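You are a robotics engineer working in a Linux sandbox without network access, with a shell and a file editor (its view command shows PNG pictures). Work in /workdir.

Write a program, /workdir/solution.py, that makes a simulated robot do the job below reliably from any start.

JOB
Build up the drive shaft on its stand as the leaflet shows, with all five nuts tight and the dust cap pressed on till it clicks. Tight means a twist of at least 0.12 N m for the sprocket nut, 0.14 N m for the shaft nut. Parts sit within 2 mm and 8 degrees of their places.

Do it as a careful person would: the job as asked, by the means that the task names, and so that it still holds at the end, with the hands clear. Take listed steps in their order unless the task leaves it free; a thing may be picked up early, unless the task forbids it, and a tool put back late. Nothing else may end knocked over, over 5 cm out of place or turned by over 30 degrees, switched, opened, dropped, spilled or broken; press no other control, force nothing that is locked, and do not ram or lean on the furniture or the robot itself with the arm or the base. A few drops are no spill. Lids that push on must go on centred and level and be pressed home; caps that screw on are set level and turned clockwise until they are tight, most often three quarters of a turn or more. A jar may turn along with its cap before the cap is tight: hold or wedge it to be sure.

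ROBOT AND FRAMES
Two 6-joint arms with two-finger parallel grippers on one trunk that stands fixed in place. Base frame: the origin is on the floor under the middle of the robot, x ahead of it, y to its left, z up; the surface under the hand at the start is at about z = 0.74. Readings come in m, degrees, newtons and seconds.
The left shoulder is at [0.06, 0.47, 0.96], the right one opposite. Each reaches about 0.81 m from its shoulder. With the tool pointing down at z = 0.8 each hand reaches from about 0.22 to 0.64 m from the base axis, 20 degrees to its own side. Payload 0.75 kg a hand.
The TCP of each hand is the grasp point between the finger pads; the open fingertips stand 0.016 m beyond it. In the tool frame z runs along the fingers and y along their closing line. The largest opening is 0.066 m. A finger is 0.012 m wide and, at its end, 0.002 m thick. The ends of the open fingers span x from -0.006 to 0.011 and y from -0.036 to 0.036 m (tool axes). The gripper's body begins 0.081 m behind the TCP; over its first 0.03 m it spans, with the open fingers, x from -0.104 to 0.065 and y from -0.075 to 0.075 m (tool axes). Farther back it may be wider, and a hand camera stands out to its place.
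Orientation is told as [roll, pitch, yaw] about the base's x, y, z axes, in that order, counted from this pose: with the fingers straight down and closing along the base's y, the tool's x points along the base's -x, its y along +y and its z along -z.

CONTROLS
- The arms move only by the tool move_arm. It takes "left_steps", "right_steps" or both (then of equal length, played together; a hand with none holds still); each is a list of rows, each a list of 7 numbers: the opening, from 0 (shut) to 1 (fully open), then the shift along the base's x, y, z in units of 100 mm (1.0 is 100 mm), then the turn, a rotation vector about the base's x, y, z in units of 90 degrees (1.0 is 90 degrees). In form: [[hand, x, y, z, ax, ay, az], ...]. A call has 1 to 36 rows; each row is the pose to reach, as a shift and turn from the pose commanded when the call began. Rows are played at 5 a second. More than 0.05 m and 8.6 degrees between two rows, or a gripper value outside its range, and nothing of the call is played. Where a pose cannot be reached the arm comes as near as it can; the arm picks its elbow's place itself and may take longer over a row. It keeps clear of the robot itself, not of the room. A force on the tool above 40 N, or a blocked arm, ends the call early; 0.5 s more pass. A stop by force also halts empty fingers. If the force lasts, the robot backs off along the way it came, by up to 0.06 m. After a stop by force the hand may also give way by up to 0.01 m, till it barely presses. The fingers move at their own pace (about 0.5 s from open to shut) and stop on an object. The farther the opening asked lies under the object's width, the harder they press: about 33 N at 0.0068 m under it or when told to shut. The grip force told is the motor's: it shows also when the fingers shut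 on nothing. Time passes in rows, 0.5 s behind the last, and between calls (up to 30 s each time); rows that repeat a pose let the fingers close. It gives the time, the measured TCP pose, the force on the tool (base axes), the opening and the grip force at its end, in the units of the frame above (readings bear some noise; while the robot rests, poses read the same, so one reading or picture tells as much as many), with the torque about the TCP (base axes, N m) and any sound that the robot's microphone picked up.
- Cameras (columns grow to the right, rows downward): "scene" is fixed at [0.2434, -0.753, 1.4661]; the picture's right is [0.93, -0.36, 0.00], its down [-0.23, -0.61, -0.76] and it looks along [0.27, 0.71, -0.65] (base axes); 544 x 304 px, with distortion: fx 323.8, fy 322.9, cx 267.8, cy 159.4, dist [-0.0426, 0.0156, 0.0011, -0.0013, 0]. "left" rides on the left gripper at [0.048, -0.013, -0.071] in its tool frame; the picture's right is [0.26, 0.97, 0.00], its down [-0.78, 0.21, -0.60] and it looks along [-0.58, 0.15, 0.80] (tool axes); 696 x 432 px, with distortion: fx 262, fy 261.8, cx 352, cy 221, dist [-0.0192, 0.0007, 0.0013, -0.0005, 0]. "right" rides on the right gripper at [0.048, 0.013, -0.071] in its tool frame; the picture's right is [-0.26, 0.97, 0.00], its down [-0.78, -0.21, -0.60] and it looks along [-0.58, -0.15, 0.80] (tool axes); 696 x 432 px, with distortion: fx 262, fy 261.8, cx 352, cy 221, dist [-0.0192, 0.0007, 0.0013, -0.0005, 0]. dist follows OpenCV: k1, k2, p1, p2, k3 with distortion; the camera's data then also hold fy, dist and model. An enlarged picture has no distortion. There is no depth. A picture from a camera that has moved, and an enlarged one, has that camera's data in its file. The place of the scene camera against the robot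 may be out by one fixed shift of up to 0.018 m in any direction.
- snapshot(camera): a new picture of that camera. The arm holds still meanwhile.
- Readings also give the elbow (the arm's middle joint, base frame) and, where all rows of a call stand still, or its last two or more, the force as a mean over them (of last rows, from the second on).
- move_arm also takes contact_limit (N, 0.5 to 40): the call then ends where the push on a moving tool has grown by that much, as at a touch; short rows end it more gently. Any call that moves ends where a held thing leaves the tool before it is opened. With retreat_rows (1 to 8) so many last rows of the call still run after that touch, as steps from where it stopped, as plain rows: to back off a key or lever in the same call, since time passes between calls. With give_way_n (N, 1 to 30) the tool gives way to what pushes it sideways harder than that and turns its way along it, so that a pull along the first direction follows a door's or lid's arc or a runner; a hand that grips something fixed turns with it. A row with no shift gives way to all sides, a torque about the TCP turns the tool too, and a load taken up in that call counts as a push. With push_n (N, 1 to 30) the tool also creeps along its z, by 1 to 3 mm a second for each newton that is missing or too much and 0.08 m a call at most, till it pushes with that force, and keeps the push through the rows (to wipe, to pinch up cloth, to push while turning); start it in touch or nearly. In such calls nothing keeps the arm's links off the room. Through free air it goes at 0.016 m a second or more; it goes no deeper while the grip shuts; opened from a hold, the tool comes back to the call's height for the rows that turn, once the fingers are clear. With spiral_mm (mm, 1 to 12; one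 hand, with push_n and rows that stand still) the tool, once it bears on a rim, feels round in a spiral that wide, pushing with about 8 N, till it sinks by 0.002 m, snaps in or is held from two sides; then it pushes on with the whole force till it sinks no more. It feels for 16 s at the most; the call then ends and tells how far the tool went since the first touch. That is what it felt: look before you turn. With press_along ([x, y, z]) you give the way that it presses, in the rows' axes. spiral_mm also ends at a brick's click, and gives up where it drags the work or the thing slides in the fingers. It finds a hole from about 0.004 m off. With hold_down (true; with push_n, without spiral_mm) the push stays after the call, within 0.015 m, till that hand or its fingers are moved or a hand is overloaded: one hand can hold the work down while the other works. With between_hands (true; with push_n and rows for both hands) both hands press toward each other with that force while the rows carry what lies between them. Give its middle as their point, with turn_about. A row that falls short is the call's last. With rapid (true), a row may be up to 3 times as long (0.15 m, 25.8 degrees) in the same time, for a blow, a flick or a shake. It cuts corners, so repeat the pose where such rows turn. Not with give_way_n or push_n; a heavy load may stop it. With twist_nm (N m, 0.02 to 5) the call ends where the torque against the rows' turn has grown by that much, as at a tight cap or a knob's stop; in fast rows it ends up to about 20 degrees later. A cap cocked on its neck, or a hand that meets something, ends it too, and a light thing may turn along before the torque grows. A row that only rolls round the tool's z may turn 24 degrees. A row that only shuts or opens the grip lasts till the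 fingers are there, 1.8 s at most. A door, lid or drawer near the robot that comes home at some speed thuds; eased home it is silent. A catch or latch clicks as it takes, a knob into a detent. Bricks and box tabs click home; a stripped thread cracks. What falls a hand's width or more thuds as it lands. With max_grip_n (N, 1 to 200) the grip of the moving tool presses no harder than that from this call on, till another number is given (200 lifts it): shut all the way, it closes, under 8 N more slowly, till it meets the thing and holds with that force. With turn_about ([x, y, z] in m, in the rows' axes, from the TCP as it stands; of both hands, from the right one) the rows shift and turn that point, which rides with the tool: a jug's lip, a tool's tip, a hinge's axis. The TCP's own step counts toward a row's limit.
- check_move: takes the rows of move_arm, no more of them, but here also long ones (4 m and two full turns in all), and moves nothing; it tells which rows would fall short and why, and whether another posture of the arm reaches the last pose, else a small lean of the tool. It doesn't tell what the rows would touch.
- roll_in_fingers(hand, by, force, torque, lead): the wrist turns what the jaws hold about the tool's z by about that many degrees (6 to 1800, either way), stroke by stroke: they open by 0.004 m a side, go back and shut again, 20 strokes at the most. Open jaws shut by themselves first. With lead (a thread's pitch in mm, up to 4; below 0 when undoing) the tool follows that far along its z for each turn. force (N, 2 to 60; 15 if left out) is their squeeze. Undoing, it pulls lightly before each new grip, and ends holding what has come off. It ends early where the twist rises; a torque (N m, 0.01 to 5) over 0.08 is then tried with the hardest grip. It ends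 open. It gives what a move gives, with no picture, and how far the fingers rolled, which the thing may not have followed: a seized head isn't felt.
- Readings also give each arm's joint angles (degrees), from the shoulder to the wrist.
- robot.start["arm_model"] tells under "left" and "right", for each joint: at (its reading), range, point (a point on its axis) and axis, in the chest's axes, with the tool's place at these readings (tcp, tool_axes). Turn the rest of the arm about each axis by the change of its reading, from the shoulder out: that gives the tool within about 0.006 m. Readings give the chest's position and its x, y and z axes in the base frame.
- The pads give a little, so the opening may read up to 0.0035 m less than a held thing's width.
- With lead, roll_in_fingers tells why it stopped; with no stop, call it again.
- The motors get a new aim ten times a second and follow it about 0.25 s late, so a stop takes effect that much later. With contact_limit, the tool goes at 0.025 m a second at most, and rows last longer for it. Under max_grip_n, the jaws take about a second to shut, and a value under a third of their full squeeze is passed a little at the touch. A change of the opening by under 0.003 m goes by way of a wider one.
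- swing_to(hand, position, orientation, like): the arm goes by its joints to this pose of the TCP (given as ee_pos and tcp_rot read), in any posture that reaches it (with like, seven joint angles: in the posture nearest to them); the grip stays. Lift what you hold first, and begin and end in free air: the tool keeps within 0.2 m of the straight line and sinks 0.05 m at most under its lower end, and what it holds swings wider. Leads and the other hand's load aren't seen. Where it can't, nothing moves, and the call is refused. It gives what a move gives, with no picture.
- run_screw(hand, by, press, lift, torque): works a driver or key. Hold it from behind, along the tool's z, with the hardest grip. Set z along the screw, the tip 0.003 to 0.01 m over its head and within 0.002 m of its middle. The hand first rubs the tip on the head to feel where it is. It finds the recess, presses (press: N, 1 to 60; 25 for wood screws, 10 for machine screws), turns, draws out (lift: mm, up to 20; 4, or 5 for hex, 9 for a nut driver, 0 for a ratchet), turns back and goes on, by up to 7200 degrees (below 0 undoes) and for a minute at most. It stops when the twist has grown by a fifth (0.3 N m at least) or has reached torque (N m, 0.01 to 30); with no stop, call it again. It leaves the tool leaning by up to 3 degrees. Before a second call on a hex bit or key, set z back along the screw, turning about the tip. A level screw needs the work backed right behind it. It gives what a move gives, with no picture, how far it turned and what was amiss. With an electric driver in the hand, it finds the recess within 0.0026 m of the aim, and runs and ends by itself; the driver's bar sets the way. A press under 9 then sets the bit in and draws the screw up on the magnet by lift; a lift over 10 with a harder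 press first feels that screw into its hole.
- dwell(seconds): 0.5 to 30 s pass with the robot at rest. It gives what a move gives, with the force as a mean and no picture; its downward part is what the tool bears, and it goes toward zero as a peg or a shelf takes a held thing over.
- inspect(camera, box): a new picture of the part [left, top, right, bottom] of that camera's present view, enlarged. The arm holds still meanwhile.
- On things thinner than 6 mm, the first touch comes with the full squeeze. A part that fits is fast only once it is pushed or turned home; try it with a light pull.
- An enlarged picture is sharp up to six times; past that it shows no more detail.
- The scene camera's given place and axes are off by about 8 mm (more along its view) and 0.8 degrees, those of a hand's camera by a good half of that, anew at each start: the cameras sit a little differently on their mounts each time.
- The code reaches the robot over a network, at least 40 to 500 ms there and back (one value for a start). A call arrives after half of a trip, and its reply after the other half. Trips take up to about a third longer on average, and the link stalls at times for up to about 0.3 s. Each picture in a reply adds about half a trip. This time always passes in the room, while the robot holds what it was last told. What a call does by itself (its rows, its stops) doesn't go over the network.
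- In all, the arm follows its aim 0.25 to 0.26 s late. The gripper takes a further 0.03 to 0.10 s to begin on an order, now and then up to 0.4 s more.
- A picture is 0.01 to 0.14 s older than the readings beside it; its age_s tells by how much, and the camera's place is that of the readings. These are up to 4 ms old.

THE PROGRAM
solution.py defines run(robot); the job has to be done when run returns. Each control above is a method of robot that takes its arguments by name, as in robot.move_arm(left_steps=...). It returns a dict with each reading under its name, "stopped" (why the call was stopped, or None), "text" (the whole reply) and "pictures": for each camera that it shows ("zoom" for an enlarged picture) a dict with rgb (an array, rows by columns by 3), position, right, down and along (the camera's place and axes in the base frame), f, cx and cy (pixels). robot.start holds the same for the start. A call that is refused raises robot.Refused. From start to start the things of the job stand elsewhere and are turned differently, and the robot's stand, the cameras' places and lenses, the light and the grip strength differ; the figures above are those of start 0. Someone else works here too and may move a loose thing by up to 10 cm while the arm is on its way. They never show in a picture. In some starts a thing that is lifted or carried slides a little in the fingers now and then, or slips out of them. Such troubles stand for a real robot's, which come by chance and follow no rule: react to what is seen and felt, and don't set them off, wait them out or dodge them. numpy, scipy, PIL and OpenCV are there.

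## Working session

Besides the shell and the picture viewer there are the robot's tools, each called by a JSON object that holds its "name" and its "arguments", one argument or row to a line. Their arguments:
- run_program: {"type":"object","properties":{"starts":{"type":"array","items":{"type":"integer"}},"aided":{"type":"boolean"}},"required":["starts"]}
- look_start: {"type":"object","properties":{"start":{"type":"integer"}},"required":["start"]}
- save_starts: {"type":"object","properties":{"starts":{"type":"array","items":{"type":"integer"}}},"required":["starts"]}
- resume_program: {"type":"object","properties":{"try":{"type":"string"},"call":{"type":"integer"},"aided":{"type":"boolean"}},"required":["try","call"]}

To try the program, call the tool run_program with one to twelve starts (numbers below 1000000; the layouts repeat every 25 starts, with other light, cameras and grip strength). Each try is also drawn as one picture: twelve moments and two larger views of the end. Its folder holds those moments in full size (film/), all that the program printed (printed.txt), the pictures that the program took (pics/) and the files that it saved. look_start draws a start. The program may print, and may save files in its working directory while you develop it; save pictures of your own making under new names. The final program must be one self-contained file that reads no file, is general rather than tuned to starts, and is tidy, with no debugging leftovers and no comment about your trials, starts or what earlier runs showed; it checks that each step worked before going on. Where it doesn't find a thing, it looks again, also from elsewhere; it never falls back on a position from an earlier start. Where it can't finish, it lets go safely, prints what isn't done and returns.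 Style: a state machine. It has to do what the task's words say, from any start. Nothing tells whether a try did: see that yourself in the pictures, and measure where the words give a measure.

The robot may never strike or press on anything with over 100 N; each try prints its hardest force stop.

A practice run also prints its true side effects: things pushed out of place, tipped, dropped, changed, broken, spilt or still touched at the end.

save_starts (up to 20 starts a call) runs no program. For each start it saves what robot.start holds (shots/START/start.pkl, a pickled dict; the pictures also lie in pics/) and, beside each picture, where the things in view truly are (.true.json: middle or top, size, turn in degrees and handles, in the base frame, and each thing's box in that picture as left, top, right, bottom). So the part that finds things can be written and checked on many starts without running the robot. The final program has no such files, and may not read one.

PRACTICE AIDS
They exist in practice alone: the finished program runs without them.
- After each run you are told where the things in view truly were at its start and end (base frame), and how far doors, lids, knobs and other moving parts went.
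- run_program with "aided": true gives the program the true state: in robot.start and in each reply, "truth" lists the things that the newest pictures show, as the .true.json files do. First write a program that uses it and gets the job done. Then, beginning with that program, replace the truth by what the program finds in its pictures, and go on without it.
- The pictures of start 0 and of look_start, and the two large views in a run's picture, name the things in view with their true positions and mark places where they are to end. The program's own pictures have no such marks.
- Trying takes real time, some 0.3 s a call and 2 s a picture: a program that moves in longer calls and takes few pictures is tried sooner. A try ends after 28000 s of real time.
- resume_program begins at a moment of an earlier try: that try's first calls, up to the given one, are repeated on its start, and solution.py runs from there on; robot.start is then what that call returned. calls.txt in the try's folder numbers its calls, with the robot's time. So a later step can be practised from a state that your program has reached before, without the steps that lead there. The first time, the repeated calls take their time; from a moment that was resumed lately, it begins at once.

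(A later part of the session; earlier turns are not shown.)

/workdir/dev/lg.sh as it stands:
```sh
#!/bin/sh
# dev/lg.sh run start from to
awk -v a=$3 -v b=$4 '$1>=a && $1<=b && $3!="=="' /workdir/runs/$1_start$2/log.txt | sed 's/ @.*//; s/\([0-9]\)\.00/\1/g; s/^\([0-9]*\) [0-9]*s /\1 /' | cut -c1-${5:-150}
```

{"name": "run_program", "arguments": {
  "starts": [75,76,77,78,79,80,81,82,83,84,85,86],
  "aided": true
}}

```text
start 75: the program ran to its end; ended at 1113 s after 648 calls; force stops 0; side effects: none; picture: runs/033_start75/film.png
truly, at the start (base frame, m): ball bearing middle [0.277, 0.015, 0.752], turned 47.0 degrees; short spacer middle [0.377, 0.263, 0.757], turned -17.0 degrees; red disc hub middle [0.377, -0.018, 0.762], turned 9.0 degrees; brake disc middle [0.543, 0.387, 0.756], turned 122.0 degrees; clamp plate middle [0.635, 0.153, 0.755], turned -107.0 degrees; long spacer middle [0.393, 0.385, 0.756], turned 50.0 degrees; ball bearing middle [0.285, 0.303, 0.755], turned -113.0 degrees; short spacer middle [0.434, 0.325, 0.757], turned 99.0 degrees; blue sprocket hub middle [0.55, -0.144, 0.762], turned -71.0 degrees; chain sprocket middle [0.629, -0.291, 0.758], turned 164.0 degrees; shaft washer middle [0.34, -0.159, 0.76], turned -99.0 degrees; sprocket nut middle [0.277, -0.254, 0.752], turned -132.0 degrees; sprocket nut middle [0.295, 0.082, 0.763], turned 171.0 degrees; sprocket nut middle [0.507, -0.248, 0.763], turned 159.0 degrees; sprocket nut middle [0.413, -0.396, 0.752], turned -13.0 degrees; shaft nut middle [0.386, 0.086, 0.756], turned 10.0 degrees
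truly, at the end (base frame, m): ball bearing middle [0.474, -0.021, 0.785], turned 155.0 degrees; short spacer middle [0.473, -0.021, 0.877], turned 42.0 degrees; red disc hub middle [0.473, -0.021, 0.814], turned 117.0 degrees; brake disc middle [0.473, -0.021, 0.817], turned 27.0 degrees; clamp plate middle [0.473, -0.021, 0.831], turned -140.0 degrees; long spacer middle [0.473, -0.021, 0.848], turned -78.0 degrees; ball bearing middle [0.473, -0.021, 0.865], turned 54.0 degrees; short spacer middle [0.473, -0.021, 0.797], turned 149.0 degrees; blue sprocket hub middle [0.473, -0.021, 0.894], turned -60.0 degrees; chain sprocket middle [0.473, -0.021, 0.897], turned -60.0 degrees; shaft washer middle [0.34, -0.159, 0.76], turned -99.0 degrees; sprocket nut middle [0.277, -0.254, 0.752], turned -132.0 degrees; sprocket nut middle [0.313, -0.007, 0.763], turned 164.0 degrees; sprocket nut middle [0.506, -0.001, 0.905], turned -44.0 degrees; sprocket nut middle [0.413, -0.396, 0.752], turned -13.0 degrees; shaft nut middle [0.386, 0.086, 0.756], turned 10.0 degrees
Stopped, as the sprocket is not seen in its place. Not done: sprocket nut, sprocket nut, sprocket nut, sprocket nut, shaft washer, shaft nut, dust cap.

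start 76: the program ran to its end; ended at 1448 s after 722 calls; force stops 0; side effects: none; picture: runs/033_start76/film.png
truly, at the start (base frame, m): ball bearing middle [0.644, 0.163, 0.752], turned 20.0 degrees; short spacer middle [0.638, 0.247, 0.752], turned -53.0 degrees; red disc hub middle [0.545, 0.261, 0.762], turned -66.0 degrees; brake disc middle [0.584, 0.44, 0.758], turned 42.0 degrees; clamp plate middle [0.283, 0.149, 0.754], turned -166.0 degrees; long spacer middle [0.319, 0.237, 0.762], turned 161.0 degrees; ball bearing middle [0.338, 0.345, 0.757], turned -149.0 degrees; short spacer middle [0.446, 0.25, 0.757], turned 123.0 degrees; blue sprocket hub middle [0.607, -0.052, 0.762], turned 102.0 degrees; chain sprocket middle [0.591, -0.239, 0.758], turned 54.0 degrees; shaft washer middle [0.34, -0.059, 0.76], turned -99.0 degrees; sprocket nut middle [0.641, 0.06, 0.752], turned 99.0 degrees; sprocket nut middle [0.379, 0.11, 0.763], turned -96.0 degrees; sprocket nut middle [0.447, -0.129, 0.763], turned -73.0 degrees; sprocket nut middle [0.389, 0.012, 0.763], turned 102.0 degrees; shaft nut middle [0.283, -0.149, 0.751], turned 35.0 degrees
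truly, at the end (base frame, m): ball bearing middle [0.5, 0.111, 0.785], turned 59.0 degrees; short spacer middle [0.5, 0.111, 0.877], turned -175.0 degrees; red disc hub middle [0.5, 0.111, 0.814], turned -91.0 degrees; brake disc middle [0.499, 0.111, 0.817], turned -1.0 degrees; clamp plate middle [0.5, 0.111, 0.831], turned 2.0 degrees; long spacer middle [0.5, 0.111, 0.848], turned 78.0 degrees; ball bearing middle [0.5, 0.111, 0.865], turned 116.0 degrees; short spacer middle [0.5, 0.111, 0.797], turned 104.0 degrees; blue sprocket hub middle [0.5, 0.111, 0.894], turned 86.0 degrees; chain sprocket middle [0.5, 0.111, 0.897], turned -4.0 degrees; shaft washer middle [0.5, 0.111, 0.906], turned -35.0 degrees; sprocket nut middle [0.538, 0.109, 0.905], turned -9.0 degrees; sprocket nut middle [0.503, 0.149, 0.905], turned -128.0 degrees; sprocket nut middle [0.498, 0.073, 0.905], turned -160.0 degrees; sprocket nut middle [0.462, 0.114, 0.905], turned 119.0 degrees; shaft nut middle [0.5, 0.111, 0.912], turned 158.0 degrees
The drive shaft is built up, its five nuts are tight and the dust cap has clicked home.

start 77: the program ran to its end; ended at 675 s after 391 calls; force stops 0; side effects: none; picture: runs/033_start77/film.png
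truly, at the start (base frame, m): ball bearing middle [0.281, 0.154, 0.753], turned -143.0 degrees; short spacer middle [0.611, 0.065, 0.757], turned 123.0 degrees; red disc hub middle [0.59, 0.148, 0.762], turned 83.0 degrees; brake disc middle [0.547, 0.379, 0.757], turned 125.0 degrees; clamp plate middle [0.332, 0.284, 0.757], turned -93.0 degrees; long spacer middle [0.297, 0.343, 0.762], turned 65.0 degrees; ball bearing middle [0.374, 0.417, 0.746], turned 141.0 degrees; short spacer middle [0.268, -0.098, 0.746], turned 169.0 degrees; blue sprocket hub middle [0.44, -0.404, 0.751], turned 92.0 degrees; chain sprocket middle [0.614, -0.33, 0.758], turned -3.0 degrees; shaft washer middle [0.34, -0.159, 0.76], turned -99.0 degrees; sprocket nut middle [0.356, 0.168, 0.763], turned 82.0 degrees; sprocket nut middle [0.493, -0.302, 0.763], turned 141.0 degrees; sprocket nut middle [0.423, -0.314, 0.763], turned 128.0 degrees; sprocket nut middle [0.321, -0.327, 0.763], turned -95.0 degrees; shaft nut middle [0.592, -0.234, 0.756], turned -105.0 degrees
truly, at the end (base frame, m): ball bearing middle [0.5, 0.011, 0.785], turned -47.0 degrees; short spacer middle [0.5, 0.011, 0.797], turned 94.0 degrees; red disc hub middle [0.5, 0.011, 0.814], turned 86.0 degrees; brake disc middle [0.5, 0.011, 0.817], turned -4.0 degrees; clamp plate middle [0.5, 0.011, 0.831], turned 7.0 degrees; long spacer middle [0.5, 0.011, 0.848], turned 166.0 degrees; ball bearing middle [0.5, 0.011, 0.865], turned 173.0 degrees; short spacer middle [0.359, -0.087, 0.764], turned -150.0 degrees; blue sprocket hub middle [0.44, -0.404, 0.751], turned 92.0 degrees; chain sprocket middle [0.614, -0.33, 0.758], turned -3.0 degrees; shaft washer middle [0.34, -0.159, 0.76], turned -99.0 degrees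; sprocket nut middle [0.356, 0.168, 0.763], turned 82.0 degrees; sprocket nut middle [0.493, -0.302, 0.763], turned 141.0 degrees; sprocket nut middle [0.423, -0.314, 0.763], turned 128.0 degrees; sprocket nut middle [0.321, -0.327, 0.763], turned -95.0 degrees; shaft nut middle [0.592, -0.234, 0.756], turned -105.0 degrees
Stopped, as no short spacer is to be found. Not done: short spacer, blue sprocket hub, chain sprocket, sprocket nut, sprocket nut, sprocket nut, sprocket nut, shaft washer, shaft nut, dust cap.

start 78: the program ran to its end; ended at 1824 s after 794 calls; force stops 0; side effects: none; picture: runs/033_start78/film.png
truly, at the start (base frame, m): ball bearing middle [0.34, 0.106, 0.757], turned -123.0 degrees; short spacer middle [0.267, 0.177, 0.746], turned -111.0 degrees; red disc hub middle [0.424, 0.114, 0.762], turned 92.0 degrees; brake disc middle [0.564, 0.19, 0.758], turned -26.0 degrees; clamp plate middle [0.637, 0.013, 0.754], turned 74.0 degrees; long spacer middle [0.276, 0.066, 0.751], turned -83.0 degrees; ball bearing middle [0.391, 0.224, 0.757], turned 86.0 degrees; short spacer middle [0.341, 0.296, 0.757], turned -13.0 degrees; blue sprocket hub middle [0.308, -0.093, 0.762], turned 18.0 degrees; chain sprocket middle [0.571, -0.32, 0.758], turned 165.0 degrees; shaft washer middle [0.34, -0.209, 0.76], turned -99.0 degrees; sprocket nut middle [0.391, -0.421, 0.749], turned 85.0 degrees; sprocket nut middle [0.391, -0.273, 0.763], turned 64.0 degrees; sprocket nut middle [0.45, -0.354, 0.763], turned -30.0 degrees; sprocket nut middle [0.266, -0.369, 0.749], turned -2.0 degrees; shaft nut middle [0.265, -0.283, 0.745], turned 116.0 degrees
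truly, at the end (base frame, m): ball bearing middle [0.501, -0.038, 0.785], turned -163.0 degrees; short spacer middle [0.501, -0.038, 0.877], turned 0.0 degrees; red disc hub middle [0.501, -0.038, 0.814], turned 89.0 degrees; brake disc middle [0.501, -0.037, 0.817], turned -91.0 degrees; clamp plate middle [0.501, -0.038, 0.831], turned 130.0 degrees; long spacer middle [0.501, -0.038, 0.848], turned 59.0 degrees; ball bearing middle [0.501, -0.038, 0.865], turned -12.0 degrees; short spacer middle [0.501, -0.038, 0.797], turned -92.0 degrees; blue sprocket hub middle [0.501, -0.038, 0.894], turned 94.0 degrees; chain sprocket middle [0.502, -0.039, 0.897], turned -86.0 degrees; shaft washer middle [0.502, -0.037, 0.907], turned -30.0 degrees; sprocket nut middle [0.499, 0.0, 0.905], turned -161.0 degrees; sprocket nut middle [0.539, -0.036, 0.905], turned 11.0 degrees; sprocket nut middle [0.463, -0.04, 0.905], turned 82.0 degrees; sprocket nut middle [0.503, -0.076, 0.905], turned -169.0 degrees; shaft nut middle [0.501, -0.038, 0.913], turned 72.0 degrees
The drive shaft is built up, its five nuts are tight and the dust cap has clicked home.

start 79: the program ran to its end; ended at 2203 s after 1101 calls; force stops 0; side effects: none; picture: runs/033_start79/film.png
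truly, at the start (base frame, m): ball bearing middle [0.425, 0.11, 0.757], turned 180.0 degrees; short spacer middle [0.384, -0.152, 0.757], turned -42.0 degrees; red disc hub middle [0.629, 0.172, 0.762], turned -169.0 degrees; brake disc middle [0.599, 0.306, 0.758], turned -24.0 degrees; clamp plate middle [0.635, -0.081, 0.755], turned -114.0 degrees; long spacer middle [0.413, 0.342, 0.753], turned 178.0 degrees; ball bearing middle [0.282, 0.27, 0.754], turned -94.0 degrees; short spacer middle [0.334, -0.035, 0.757], turned 72.0 degrees; blue sprocket hub middle [0.536, -0.21, 0.762], turned -172.0 degrees; chain sprocket middle [0.522, -0.373, 0.758], turned -29.0 degrees; shaft washer middle [0.34, -0.209, 0.76], turned -99.0 degrees; sprocket nut middle [0.336, -0.136, 0.763], turned 94.0 degrees; sprocket nut middle [0.488, 0.062, 0.763], turned 174.0 degrees; sprocket nut middle [0.277, -0.052, 0.752], turned 140.0 degrees; sprocket nut middle [0.275, -0.148, 0.752], turned -73.0 degrees; shaft nut middle [0.279, -0.186, 0.745], turned 117.0 degrees
truly, at the end (base frame, m): ball bearing middle [0.497, -0.03, 0.785], turned 125.0 degrees; short spacer middle [0.497, -0.03, 0.877], turned 17.0 degrees; red disc hub middle [0.497, -0.03, 0.814], turned 85.0 degrees; brake disc middle [0.497, -0.03, 0.817], turned -96.0 degrees; clamp plate middle [0.497, -0.031, 0.831], turned 134.0 degrees; long spacer middle [0.497, -0.03, 0.848], turned -163.0 degrees; ball bearing middle [0.497, -0.03, 0.865], turned 41.0 degrees; short spacer middle [0.497, -0.03, 0.797], turned 59.0 degrees; chain sprocket middle [0.497, -0.03, 0.897], turned 83.0 degrees; shaft washer middle [0.497, -0.031, 0.907], turned -157.0 degrees; sprocket nut middle [0.535, -0.035, 0.905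], turned 9.0 degrees; sprocket nut middle [0.46, -0.026, 0.905], turned -144.0 degrees; sprocket nut middle [0.502, 0.007, 0.905], turned 14.0 degrees; sprocket nut middle [0.493, -0.068, 0.905], turned -177.0 degrees; shaft nut middle [0.497, -0.031, 0.913], turned 13.0 degrees; dust cap middle [0.268, -0.269, 0.751], turned 131.0 degrees
Stopped, as no shaft nut is to be found. Not done: shaft nut, dust cap.

start 80: the program ran to its end; ended at 1857 s after 812 calls; force stops 0; side effects: none; picture: runs/033_start80/film.png
truly, at the start (base frame, m): ball bearing middle [0.274, 0.183, 0.752], turned 79.0 degrees; short spacer middle [0.394, 0.369, 0.757], turned -158.0 degrees; red disc hub middle [0.638, 0.035, 0.76], turned -67.0 degrees; brake disc middle [0.562, 0.317, 0.758], turned 157.0 degrees; clamp plate middle [0.379, 0.075, 0.757], turned 26.0 degrees; long spacer middle [0.366, 0.159, 0.762], turned 150.0 degrees; ball bearing middle [0.312, 0.292, 0.757], turned -159.0 degrees; short spacer middle [0.478, 0.172, 0.757], turned 85.0 degrees; blue sprocket hub middle [0.55, -0.144, 0.762], turned -71.0 degrees; chain sprocket middle [0.599, -0.313, 0.758], turned -166.0 degrees; shaft washer middle [0.34, -0.159, 0.76], turned -99.0 degrees; sprocket nut middle [0.298, -0.022, 0.763], turned 148.0 degrees; sprocket nut middle [0.654, -0.078, 0.749], turned 174.0 degrees; sprocket nut middle [0.342, -0.373, 0.752], turned -84.0 degrees; sprocket nut middle [0.436, -0.226, 0.763], turned -177.0 degrees; shaft nut middle [0.394, -0.281, 0.756], turned -172.0 degrees
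truly, at the end (base frame, m): ball bearing middle [0.506, 0.008, 0.785], turned -118.0 degrees; short spacer middle [0.506, 0.008, 0.877], turned 98.0 degrees; red disc hub middle [0.506, 0.008, 0.814], turned -85.0 degrees; brake disc middle [0.506, 0.008, 0.817], turned -175.0 degrees; clamp plate middle [0.506, 0.008, 0.831], turned 85.0 degrees; long spacer middle [0.506, 0.008, 0.848], turned 152.0 degrees; ball bearing middle [0.506, 0.008, 0.865], turned -97.0 degrees; short spacer middle [0.506, 0.008, 0.797], turned 149.0 degrees; blue sprocket hub middle [0.506, 0.008, 0.894], turned -88.0 degrees; chain sprocket middle [0.506, 0.008, 0.897], turned -178.0 degrees; shaft washer middle [0.506, 0.007, 0.907], turned -63.0 degrees; sprocket nut middle [0.544, 0.009, 0.905], turned -141.0 degrees; sprocket nut middle [0.507, -0.03, 0.905], turned -107.0 degrees; sprocket nut middle [0.505, 0.046, 0.905], turned -162.0 degrees; sprocket nut middle [0.468, 0.006, 0.905], turned 142.0 degrees; dust cap middle [0.506, 0.008, 0.921], turned -3.0 degrees
The drive shaft is built up, its five nuts are tight and the dust cap has clicked home.

start 81: the program ran to its end; ended at 1620 s after 786 calls; force stops 0; side effects: none; picture: runs/033_start81/film.png
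truly, at the start (base frame, m): ball bearing middle [0.372, 0.174, 0.757], turned -96.0 degrees; short spacer middle [0.31, 0.296, 0.757], turned -169.0 degrees; red disc hub middle [0.645, 0.099, 0.759], turned 119.0 degrees; brake disc middle [0.566, 0.321, 0.758], turned 178.0 degrees; clamp plate middle [0.335, -0.083, 0.757], turned -60.0 degrees; long spacer middle [0.268, 0.133, 0.751], turned 127.0 degrees; ball bearing middle [0.376, 0.349, 0.757], turned -86.0 degrees; short spacer middle [0.281, 0.181, 0.752], turned 96.0 degrees; blue sprocket hub middle [0.557, -0.175, 0.762], turned 119.0 degrees; chain sprocket middle [0.543, -0.345, 0.758], turned 8.0 degrees; shaft washer middle [0.34, -0.159, 0.76], turned -99.0 degrees; sprocket nut middle [0.366, -0.312, 0.763], turned -115.0 degrees; sprocket nut middle [0.464, -0.151, 0.763], turned -172.0 degrees; sprocket nut middle [0.393, -0.389, 0.752], turned -50.0 degrees; sprocket nut middle [0.312, -0.307, 0.763], turned -174.0 degrees; shaft nut middle [0.299, -0.003, 0.756], turned -98.0 degrees
truly, at the end (base frame, m): ball bearing middle [0.501, 0.01, 0.865], turned -158.0 degrees; short spacer middle [0.501, 0.01, 0.877], turned -125.0 degrees; red disc hub middle [0.501, 0.011, 0.814], turned 90.0 degrees; brake disc middle [0.501, 0.011, 0.817], turned 179.0 degrees; clamp plate middle [0.502, 0.011, 0.831], turned -50.0 degrees; long spacer middle [0.502, 0.01, 0.848], turned -123.0 degrees; ball bearing middle [0.501, 0.01, 0.785], turned 35.0 degrees; short spacer middle [0.501, 0.01, 0.797], turned -104.0 degrees; blue sprocket hub middle [0.501, 0.01, 0.894], turned 91.0 degrees; chain sprocket middle [0.502, 0.01, 0.897], turned 91.0 degrees; shaft washer middle [0.501, 0.01, 0.907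], turned 41.0 degrees; sprocket nut middle [0.463, 0.01, 0.905], turned -159.0 degrees; sprocket nut middle [0.539, 0.011, 0.905], turned 132.0 degrees; sprocket nut middle [0.501, 0.048, 0.905], turned 80.0 degrees; sprocket nut middle [0.502, -0.028, 0.905], turned 133.0 degrees; shaft nut middle [0.501, 0.01, 0.913], turned -101.0 degrees
The drive shaft is built up, its five nuts are tight and the dust cap has clicked home.

start 82: the program ran to its end; ended at 1713 s after 738 calls; force stops 0; side effects: none; picture: runs/033_start82/film.png
truly, at the start (base frame, m): ball bearing middle [0.328, 0.249, 0.753], turned -162.0 degrees; short spacer middle [0.316, 0.089, 0.746], turned -57.0 degrees; red disc hub middle [0.404, 0.376, 0.762], turned -116.0 degrees; brake disc middle [0.669, 0.394, 0.758], turned -92.0 degrees; clamp plate middle [0.461, 0.278, 0.757], turned -140.0 degrees; long spacer middle [0.71, 0.238, 0.752], turned 82.0 degrees; ball bearing middle [0.572, 0.41, 0.757], turned 97.0 degrees; short spacer middle [0.398, 0.202, 0.757], turned -44.0 degrees; blue sprocket hub middle [0.6, -0.094, 0.762], turned -71.0 degrees; chain sprocket middle [0.535, -0.341, 0.754], turned -159.0 degrees; shaft washer middle [0.39, -0.109, 0.76], turned -99.0 degrees; sprocket nut middle [0.348, -0.212, 0.763], turned 8.0 degrees; sprocket nut middle [0.324, -0.092, 0.752], turned -127.0 degrees; sprocket nut middle [0.464, -0.002, 0.763], turned 166.0 degrees; sprocket nut middle [0.5, -0.039, 0.763], turned 66.0 degrees; shaft nut middle [0.349, -0.019, 0.756], turned -80.0 degrees
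truly, at the end (base frame, m): ball bearing middle [0.55, 0.06, 0.865], turned -40.0 degrees; short spacer middle [0.55, 0.06, 0.877], turned 34.0 degrees; red disc hub middle [0.551, 0.06, 0.814], turned -91.0 degrees; brake disc middle [0.551, 0.06, 0.817], turned -91.0 degrees; clamp plate middle [0.55, 0.06, 0.831], turned -121.0 degrees; long spacer middle [0.55, 0.06, 0.848], turned 151.0 degrees; ball bearing middle [0.551, 0.06, 0.785], turned 56.0 degrees; short spacer middle [0.551, 0.06, 0.797], turned -15.0 degrees; blue sprocket hub middle [0.551, 0.06, 0.894], turned -91.0 degrees; chain sprocket middle [0.551, 0.06, 0.897], turned -91.0 degrees; shaft washer middle [0.551, 0.06, 0.907], turned -16.0 degrees; sprocket nut middle [0.55, 0.022, 0.905], turned 79.0 degrees; sprocket nut middle [0.589, 0.06, 0.905], turned -130.0 degrees; sprocket nut middle [0.513, 0.061, 0.905], turned 110.0 degrees; sprocket nut middle [0.551, 0.098, 0.905], turned 85.0 degrees; shaft nut middle [0.551, 0.06, 0.913], turned 57.0 degrees
The drive shaft is built up, its five nuts are tight and the dust cap has clicked home.

start 83: the program ran to its end; ended at 1630 s after 756 calls; force stops 0; side effects: none; picture: runs/033_start83/film.png
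truly, at the start (base frame, m): ball bearing middle [0.322, 0.235, 0.752], turned -99.0 degrees; short spacer middle [0.42, 0.013, 0.757], turned -162.0 degrees; red disc hub middle [0.673, 0.264, 0.762], turned -174.0 degrees; brake disc middle [0.625, 0.446, 0.758], turned 112.0 degrees; clamp plate middle [0.479, 0.418, 0.757], turned 75.0 degrees; long spacer middle [0.397, 0.485, 0.756], turned 113.0 degrees; ball bearing middle [0.405, 0.398, 0.757], turned -95.0 degrees; short spacer middle [0.644, 0.148, 0.757], turned 55.0 degrees; blue sprocket hub middle [0.6, -0.044, 0.762], turned -71.0 degrees; chain sprocket middle [0.561, -0.239, 0.758], turned 110.0 degrees; shaft washer middle [0.39, -0.059, 0.76], turned -99.0 degrees; sprocket nut middle [0.572, 0.247, 0.763], turned 22.0 degrees; sprocket nut middle [0.322, 0.0, 0.752], turned -172.0 degrees; sprocket nut middle [0.417, 0.083, 0.763], turned -102.0 degrees; sprocket nut middle [0.409, -0.203, 0.763], turned -126.0 degrees; shaft nut middle [0.465, 0.151, 0.756], turned -17.0 degrees
truly, at the end (base frame, m): ball bearing middle [0.55, 0.111, 0.785], turned -16.0 degrees; short spacer middle [0.55, 0.111, 0.797], turned -143.0 degrees; red disc hub middle [0.551, 0.111, 0.814], turned -88.0 degrees; brake disc middle [0.55, 0.111, 0.817], turned 2.0 degrees; clamp plate middle [0.551, 0.111, 0.831], turned 84.0 degrees; long spacer middle [0.551, 0.111, 0.848], turned -52.0 degrees; ball bearing middle [0.55, 0.111, 0.865], turned -68.0 degrees; short spacer middle [0.55, 0.111, 0.877], turned 55.0 degrees; blue sprocket hub middle [0.551, 0.111, 0.894], turned -93.0 degrees; chain sprocket middle [0.551, 0.111, 0.897], turned 177.0 degrees; shaft washer middle [0.551, 0.111, 0.906], turned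 26.0 degrees; sprocket nut middle [0.589, 0.109, 0.905], turned 50.0 degrees; sprocket nut middle [0.513, 0.113, 0.905], turned -124.0 degrees; sprocket nut middle [0.552, 0.149, 0.905], turned -120.0 degrees; sprocket nut middle [0.549, 0.073, 0.905], turned -37.0 degrees; shaft nut middle [0.551, 0.111, 0.912], turned -65.0 degrees
The drive shaft is built up, its five nuts are tight and the dust cap has clicked home.

start 84: the program ran to its end; ended at 1479 s after 697 calls; force stops 0; side effects: none; picture: runs/033_start84/film.png
truly, at the start (base frame, m): ball bearing middle [0.277, 0.164, 0.752], turned 3.0 degrees; short spacer middle [0.342, 0.175, 0.757], turned -144.0 degrees; red disc hub middle [0.459, 0.155, 0.762], turned -177.0 degrees; brake disc middle [0.589, 0.362, 0.758], turned -130.0 degrees; clamp plate middle [0.425, 0.272, 0.757], turned 41.0 degrees; long spacer middle [0.606, 0.048, 0.762], turned -78.0 degrees; ball bearing middle [0.369, 0.37, 0.757], turned -116.0 degrees; short spacer middle [0.291, 0.075, 0.757], turned 98.0 degrees; blue sprocket hub middle [0.643, -0.072, 0.76], turned -98.0 degrees; chain sprocket middle [0.626, -0.301, 0.758], turned 6.0 degrees; shaft washer middle [0.34, -0.159, 0.76], turned -99.0 degrees; sprocket nut middle [0.41, -0.383, 0.752], turned -163.0 degrees; sprocket nut middle [0.412, -0.031, 0.763], turned -158.0 degrees; sprocket nut middle [0.409, -0.275, 0.763], turned -99.0 degrees; sprocket nut middle [0.32, -0.36, 0.752], turned -145.0 degrees; shaft nut middle [0.335, -0.099, 0.756], turned -26.0 degrees
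truly, at the end (base frame, m): ball bearing middle [0.502, 0.01, 0.785], turned 82.0 degrees; short spacer middle [0.502, 0.01, 0.877], turned 145.0 degrees; red disc hub middle [0.502, 0.01, 0.814], turned 87.0 degrees; brake disc middle [0.502, 0.01, 0.817], turned 177.0 degrees; clamp plate middle [0.502, 0.01, 0.831], turned -20.0 degrees; long spacer middle [0.502, 0.01, 0.848], turned -13.0 degrees; ball bearing middle [0.502, 0.01, 0.865], turned 140.0 degrees; short spacer middle [0.501, 0.01, 0.797], turned -173.0 degrees; blue sprocket hub middle [0.502, 0.01, 0.894], turned -90.0 degrees; chain sprocket middle [0.502, 0.01, 0.897], turned -1.0 degrees; shaft washer middle [0.501, 0.009, 0.907], turned 25.0 degrees; sprocket nut middle [0.502, 0.048, 0.905], turned 132.0 degrees; sprocket nut middle [0.54, 0.01, 0.905], turned 145.0 degrees; sprocket nut middle [0.464, 0.01, 0.905], turned -160.0 degrees; sprocket nut middle [0.501, -0.028, 0.905], turned 125.0 degrees; shaft nut middle [0.502, 0.01, 0.913], turned 116.0 degrees
The drive shaft is built up, its five nuts are tight and the dust cap has clicked home.

start 85: the program ran to its end; ended at 1561 s after 746 calls; force stops 0; side effects: none; picture: runs/033_start85/film.png
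truly, at the start (base frame, m): ball bearing middle [0.296, 0.258, 0.757], turned 98.0 degrees; short spacer middle [0.326, 0.311, 0.757], turned 13.0 degrees; red disc hub middle [0.54, 0.238, 0.762], turned -126.0 degrees; brake disc middle [0.551, 0.39, 0.756], turned -174.0 degrees; clamp plate middle [0.443, 0.209, 0.757], turned 151.0 degrees; long spacer middle [0.261, 0.076, 0.752], turned 98.0 degrees; ball bearing middle [0.391, 0.293, 0.757], turned -139.0 degrees; short spacer middle [0.429, 0.368, 0.757], turned 81.0 degrees; blue sprocket hub middle [0.314, -0.348, 0.762], turned 57.0 degrees; chain sprocket middle [0.613, -0.326, 0.758], turned -118.0 degrees; shaft washer middle [0.34, -0.159, 0.76], turned -99.0 degrees; sprocket nut middle [0.297, -0.073, 0.763], turned 124.0 degrees; sprocket nut middle [0.302, -0.03, 0.763], turned 91.0 degrees; sprocket nut middle [0.408, -0.091, 0.763], turned -93.0 degrees; sprocket nut middle [0.36, -0.103, 0.763], turned 151.0 degrees; shaft nut middle [0.415, -0.393, 0.745], turned 161.0 degrees
truly, at the end (base frame, m): ball bearing middle [0.501, 0.01, 0.865], turned 163.0 degrees; short spacer middle [0.501, 0.01, 0.877], turned 78.0 degrees; red disc hub middle [0.501, 0.01, 0.814], turned -88.0 degrees; brake disc middle [0.501, 0.01, 0.817], turned 92.0 degrees; clamp plate middle [0.501, 0.01, 0.831], turned -174.0 degrees; long spacer middle [0.501, 0.01, 0.848], turned -75.0 degrees; ball bearing middle [0.501, 0.01, 0.785], turned -58.0 degrees; short spacer middle [0.501, 0.01, 0.797], turned 94.0 degrees; blue sprocket hub middle [0.501, 0.01, 0.894], turned -93.0 degrees; chain sprocket middle [0.501, 0.01, 0.897], turned 177.0 degrees; shaft washer middle [0.501, 0.01, 0.907], turned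 54.0 degrees; sprocket nut middle [0.463, 0.012, 0.905], turned 163.0 degrees; sprocket nut middle [0.538, 0.008, 0.905], turned 158.0 degrees; sprocket nut middle [0.498, -0.028, 0.905], turned -24.0 degrees; sprocket nut middle [0.503, 0.048, 0.905], turned 166.0 degrees; dust cap middle [0.501, 0.01, 0.921], turned 33.0 degrees
The drive shaft is built up, its five nuts are tight and the dust cap has clicked home.

start 86: the program ran to its end; ended at 1578 s after 735 calls; force stops 0; side effects: none; picture: runs/033_start86/film.png
truly, at the start (base frame, m): ball bearing middle [0.322, 0.34, 0.757], turned 123.0 degrees; short spacer middle [0.282, -0.062, 0.752], turned -167.0 degrees; red disc hub middle [0.639, 0.072, 0.76], turned -7.0 degrees; brake disc middle [0.561, 0.325, 0.758], turned -170.0 degrees; clamp plate middle [0.386, -0.071, 0.757], turned -75.0 degrees; long spacer middle [0.396, 0.144, 0.762], turned -32.0 degrees; ball bearing middle [0.436, 0.407, 0.746], turned -139.0 degrees; short spacer middle [0.388, 0.298, 0.757], turned 62.0 degrees; blue sprocket hub middle [0.603, -0.137, 0.762], turned -79.0 degrees; chain sprocket middle [0.546, -0.365, 0.756], turned 13.0 degrees; shaft washer middle [0.34, -0.159, 0.76], turned -99.0 degrees; sprocket nut middle [0.417, -0.221, 0.763], turned 23.0 degrees; sprocket nut middle [0.418, -0.381, 0.752], turned 154.0 degrees; sprocket nut middle [0.297, -0.235, 0.763], turned -109.0 degrees; sprocket nut middle [0.413, -0.267, 0.763], turned -49.0 degrees; shaft nut middle [0.395, 0.062, 0.756], turned 178.0 degrees
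truly, at the end (base frame, m): ball bearing middle [0.502, 0.01, 0.785], turned -132.0 degrees; short spacer middle [0.501, 0.01, 0.797], turned -20.0 degrees; red disc hub middle [0.502, 0.01, 0.814], turned -89.0 degrees; brake disc middle [0.502, 0.01, 0.817], turned 91.0 degrees; clamp plate middle [0.502, 0.01, 0.831], turned -74.0 degrees; long spacer middle [0.502, 0.01, 0.848], turned -30.0 degrees; ball bearing middle [0.502, 0.01, 0.865], turned 121.0 degrees; short spacer middle [0.502, 0.01, 0.877], turned -29.0 degrees; blue sprocket hub middle [0.501, 0.01, 0.894], turned -93.0 degrees; chain sprocket middle [0.502, 0.01, 0.897], turned 87.0 degrees; shaft washer middle [0.501, 0.01, 0.906], turned -9.0 degrees; sprocket nut middle [0.539, 0.008, 0.905], turned -50.0 degrees; sprocket nut middle [0.503, 0.048, 0.905], turned 75.0 degrees; sprocket nut middle [0.5, -0.028, 0.905], turned -172.0 degrees; sprocket nut middle [0.464, 0.012, 0.905], turned -101.0 degrees; shaft nut middle [0.501, 0.01, 0.912], turned -141.0 degrees
The drive shaft is built up, its five nuts are tight and the dust cap has clicked home.
```

```bash
cd /workdir; for s in 75 76 77 78 79 80 81 82 83 84 85 86; do echo "== $s"; grep -E "TROUBLE|END|CRASH|HEARD|== regrip" runs/033_start$s/log.txt | sed 's/ @ / @/; s/TROUBLE //' | cut -c1-140 | awk '{k=$3" "$4" "$5" "$6" "$7" "$8" "$9" "$10; if(k!=p) print; else n++; p=k}' | head -22; done
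```

```text
== 75
403 722s Trouble the jaws have missed the sprocket nut @screw:2704 screw_down:2520 tighten:2494 watch:2468
405 724s Trouble the sprocket nut is not seen on its seat @check:2685 measure_mounted:2400
433 778s Lost the sprocket nut is not where it was @check:2677
520 909s Trouble the sprocket is not seen in its place @align:2650
648 1113s END real 2373 cpu 105
== 76
94 175s Lost the short spacer is not where it was @approach:2617 confirm_take:2104
717 1439s HEARD snap
722 1448s END real 3765 cpu 149
== 77
153 288s Lost the brake disc is not where it was @approach:2617 confirm_take:2104
244 446s Caught the ball bearing has struck the shaft @align:2655 bring_over:2300
271 495s Stopped the right arm was stopped: stopped in row 17 (right hand): the held thing left the tool; the commanded pose is now the meas
391 675s END real 1192 cpu 65
== 78
741 1732s Stopped the right arm was stopped: right hand out of reach, approached as far as the arm can @screw:2704 screw_down:2522 look:2439
778 1795s Caught the dust cap does not click @mount:2667 press_cap:2358
789 1814s HEARD snap
794 1823s END real 4769 cpu 151
== 79
65 134s Lost the ball bearing is not where it was @approach:2617 confirm_take:2104
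166 317s Caught the brake disc has struck the shaft @align:2655 bring_over:2300
396 756s Trouble the jaws have missed the sprocket nut @screw:2704 screw_down:2518 spin_down:2482 watch:2468
490 971s Trouble the sprocket nut is not seen on its seat @check:2685 measure_mounted:2400
530 1086s Stopped the right arm was stopped: stopped in row 3 (right hand): the held thing left the tool; the commanded pose is now the meas
532 1088s Trouble the sprocket nut is not seen on its seat @check:2685 measure_mounted:2400
555 1134s Stopped the right arm was stopped: stopped in row 3 (right hand): the held thing left the tool; the commanded pose is now the meas
559 1139s Trouble the sprocket nut is not seen on its seat @check:2685 measure_mounted:2400
581 1183s Stopped the right arm was stopped: stopped in row 3 (right hand): the held thing left the tool; the commanded pose is now the meas
585 1187s Trouble the sprocket nut is not seen on its seat @check:2685 measure_mounted:2400
755 1596s Stopped the right arm was stopped: stopped in row 1 (right hand): the held thing left the tool; the commanded pose is now the meas
889 1802s Caught the shaft washer has struck the shaft @align:2655 bring_over:2300
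971 1986s Trouble the shaft nut is not seen on its seat @screw:2704 screw_down:2522 look:2440 measure_mounted:2400
983 2005s Lost the shaft nut is not where it was @check:2677
1101 2203s END real 5289 cpu 174
== 80
182 368s Caught the brake disc has struck the shaft @align:2655 bring_over:2300
665 1526s Stopped the right arm was stopped: stopped in row 1 (right hand): the held thing left the tool; the commanded pose is now the meas
667 1528s Trouble the sprocket nut is not seen on its seat @check:2685 measure_mounted:2400
708 1602s Stopped the left arm was stopped: stopped in row 5 (left hand): the held thing left the tool; the commanded pose is now the measur
807 1847s HEARD snap
812 1857s END real 4646 cpu 153
== 81
164 311s Caught the brake disc has struck the shaft @align:2655 bring_over:2300
348 617s Trouble the chain sprocket has slipped from the fingers @pick:2625 take_up:2134 measure_hold:2141
781 1611s HEARD snap
786 1620s END real 4114 cpu 110
== 82
471 1042s Trouble the fingers do not get down beside the sprocket nut @pick:2625 take_up:2132 close_on:2120
733 1701s HEARD snap
738 1713s END real 4572 cpu 101
== 83
239 469s Lost the short spacer is not where it was @approach:2617 confirm_take:2104
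751 1620s HEARD snap
756 1630s END real 5136 cpu 117
== 84
692 1470s HEARD snap
697 1479s END real 3874 cpu 105
== 85
232 419s Trouble the ball bearing has slipped from the fingers @pick:2625 take_up:2134 measure_hold:2141
544 1108s Lost the sprocket nut is not where it was @approach:2617 confirm_take:2104
741 1551s HEARD snap
746 1560s END real 4121 cpu 118
== 86
171 330s Trouble the brake disc has slipped from the fingers @pick:2625 take_up:2134 measure_hold:2141
730 1568s HEARD snap
735 1578s END real 4960 cpu 109
```

```bash
cd /workdir && dev/lg.sh 033 75 362 434 150; dev/lg.sh 033 75 512 524 150
```

```text
362 grip 0 16.20 23.80 -0.03
363 step 15 16.20 24.10 0.07 [7.5 -9.0 1.6]
364 step 30 16 24 0.02 [8.9 -8.4 0.7]
365 step 45 16 24.70 0.06 [-9.2 7.4 0.4]
366 step 60 16 24.20 0.05 [-12.5 8.7 0.0]
367 grip 0 18.10 18.70 -0.03
368 step 15 18.10 18.10 0.03 [8.5 -8.9 0.9]
369 step 30 18.10 18.50 0.01 [10.4 -8.8 1.3]
370 step 45 18.10 18.50 0.04 [-10.3 7.2 -1.0]
371 step 60 18.10 18.70 0.04 [-10.9 8.0 -1.0]
372 grip 0 18.30 19.10 -0.03
373 step 15 18.30 18.90 0.02 [7.3 -8.9 1.2]
374 step 30 18.30 18.40 -0.02 [7.6 -7.0 1.6]
375 step 45 18.30 18.60 0.05 [-7.9 6.2 -1.2]
376 step 60 18.30 18.60 0.05 [-12.8 9.7 -0.8]
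377 grip 0 18.30 18.70 -0.08
378 step 15 18.30 18.90 0.06 [8.9 -10.5 0.7]
379 step 30 18.30 19 -0.02 [5.7 -5.3 -0.9]
380 step 45 18.30 19 0.05 [-8.2 6.4 -0.6]
381 step 60 18.30 19.60 0.07 [-9.7 6.4 -1.7]
382 grip 0 18.30 18.50 -0.02
383 step 15 18 18.50 0.03 [7.8 -9.8 1.7]
384 step 30 18 18.50 0.02 [7.5 -7.0 -0.4]
385 step 45 17.90 18.40 0.08 [-8.4 6.2 -0.3]
386 step 60 18.10 18 0.09 [-12.4 7.6 -0.2]
388 stack 0.57 [-0.0 -0.3 -0.1] -1.47
388 stack 0.64 [-0.0 0.0 0.1] 0.66
388 mounted 0.65 [-0.2 0.7 0.2 0.3 0.4 -13.2] 142.22 err[0.1 -0.5 -0.4] tilt 1/0 yaw-30
388 round None 0.96 -0.26 0.18 0.03
389 grip 14.03 16.20 24.10 -0.07
390 step 29.35 16.20 23.80 0.01 [6.3 -6.7 0.9]
391 step 44.68 16.20 23.70 0.05 [-9.6 6.5 0.2]
392 step 60 16.20 23.50 0.06 [-10.3 7.3 0.1]
393 grip 0 17.80 17.70 -0.04
394 step 15 17.90 18.10 0.07 [9.5 -9.5 0.6]
395 step 30 17.90 18 -0.01 [9.5 -10.1 0.4]
396 step 45 17.90 17.90 0.06 [-10.2 6.8 -0.3]
397 step 60 17.80 18.20 0.08 [-11.2 6.3 -0.1]
398 grip 0 18.40 18.10 -0.04
399 step 15 18 17.80 0.15 [7.7 -9.7 0.7]
400 step 30 18.70 19 0.15 [9.2 -10.0 -0.1]
401 step 45 18.40 17.90 0.08 [-9.7 7.3 -0.6]
402 step 60 16.20 23.90 0.13 [-12.5 7.9 -1.6]
403 grip 0 10.40 0.20 0.04
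403 TROUBLE Trouble the jaws have missed the sprocket nut
405 stack 0 [0.0 0.0 0.0] 0
405 stack 0 [0.0 0.0 0.0] 0
405 mounted 0 [0.0 0.0 0.0 0.0 0.0 0.0] 142 err[32.1 9.5 0.4] tilt 1/0 yaw-29
405 TROUBLE Trouble the sprocket nut is not seen on its seat
409 stack 0.09 [-2.5 -0.3 0.0] -0.77
409 stack 0.08 [-1.5 -3.5 0.3] 3.90
409 mounted 0.07 [0.3 -0.7 3.3 2.2 2.9 -7.8] 152.23 err[32.9 11.2 10.6] tilt 4/0 yaw+23
409 TROUBLE Trouble the sprocket nut is not seen on its seat
411 stand again 0.09 [10.9 10.2 0.0] -6.68
413 stand again 0.09 [1.0 10.8 0.0] -5.06
415 stand again 0.16 [-12.2 -2.9 -0.0] 0.83
417 stand again 0.12 [-16.7 -13.3 -0.0] 2.32
419 stand again 0.08 [7.3 2.8 -0.0] 3.47
421 stack 0.06 [1.0 0.2 -0.0] -2.27
421 stack 0.07 [3.2 -2.4 -0.2] 4.81
421 mounted 0.05 [-0.4 -0.5 -3.4 1.7 2.2 -4.7] 146.09 err[32.1 8.5 4.5] tilt 4/0 yaw+26
421 TROUBLE Trouble the sprocket nut is not seen on its seat
423 stand again 0.10 [11.1 10.6 0.0] -5.35
425 stand again 0.08 [-5.7 9.3 -0.0] 1.73
427 stand again 0.16 [-11.2 -4.5 -0.0] 0.56
429 stand again 0.11 [-18.4 -13.3 0.0] 3.84
431 stand again 0.08 [5.9 1.2 -0.0] 2.33
433 stack 0.07 [-1.0 1.9 0.1] 6.18
433 stack 0.08 [-2.0 -5.5 0.1] 4.69
433 mounted 0.06 [-0.0 0.6 -3.8 2.4 -0.6 -5.2] 145.11 err[31.8 9.5 3.5] tilt 3/0 yaw+26
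433 TROUBLE Trouble the sprocket nut is not seen on its seat
433 TROUBLE Lost the sprocket nut is not where it was
512 down [-1.0 1.5 0.6 0.3 0.4 -0.1] [-1.6 1.5 2.8]
514 settled [0.6 0.6 -0.6 0.1 0.1 0.2]
515 closed 16.20 23.90 [0.5 0.5 -0.5 0.1 0.1 0.2]
517 hold 0.69 [-1.5 0.2 -0.3 0.1 0.2 -0.3] 16.20 err[-0.5 -3.4 0.4] tilt 0/0 yaw-29
517 carry 0.01
519 hold 0.64 [0.2 -0.0 -0.1 0.0 0.0 -0.1] 16.20 err[0.4 0.2 0.1] tilt 0/0 yaw-29
520 stack 0.06 [-0.1 -1.0 -0.1] 4.09
520 stack 0.06 [2.6 -6.7 -0.1] -3.13
520 TROUBLE Trouble the sprocket is not seen in its place
521 carry 0.01
523 hold 0.66 [0.1 -0.0 -0.2 -0.0 -0.2 0.1] 16.20 err[-0.0 -0.3 0.1] tilt 1/0 yaw-30
524 stack 0.06 [-0.5 -0.7 -0.2] -5.93
524 stack 0.05 [1.0 -4.2 -0.5] -4.48
524 TROUBLE Trouble the sprocket is not seen in its place
```

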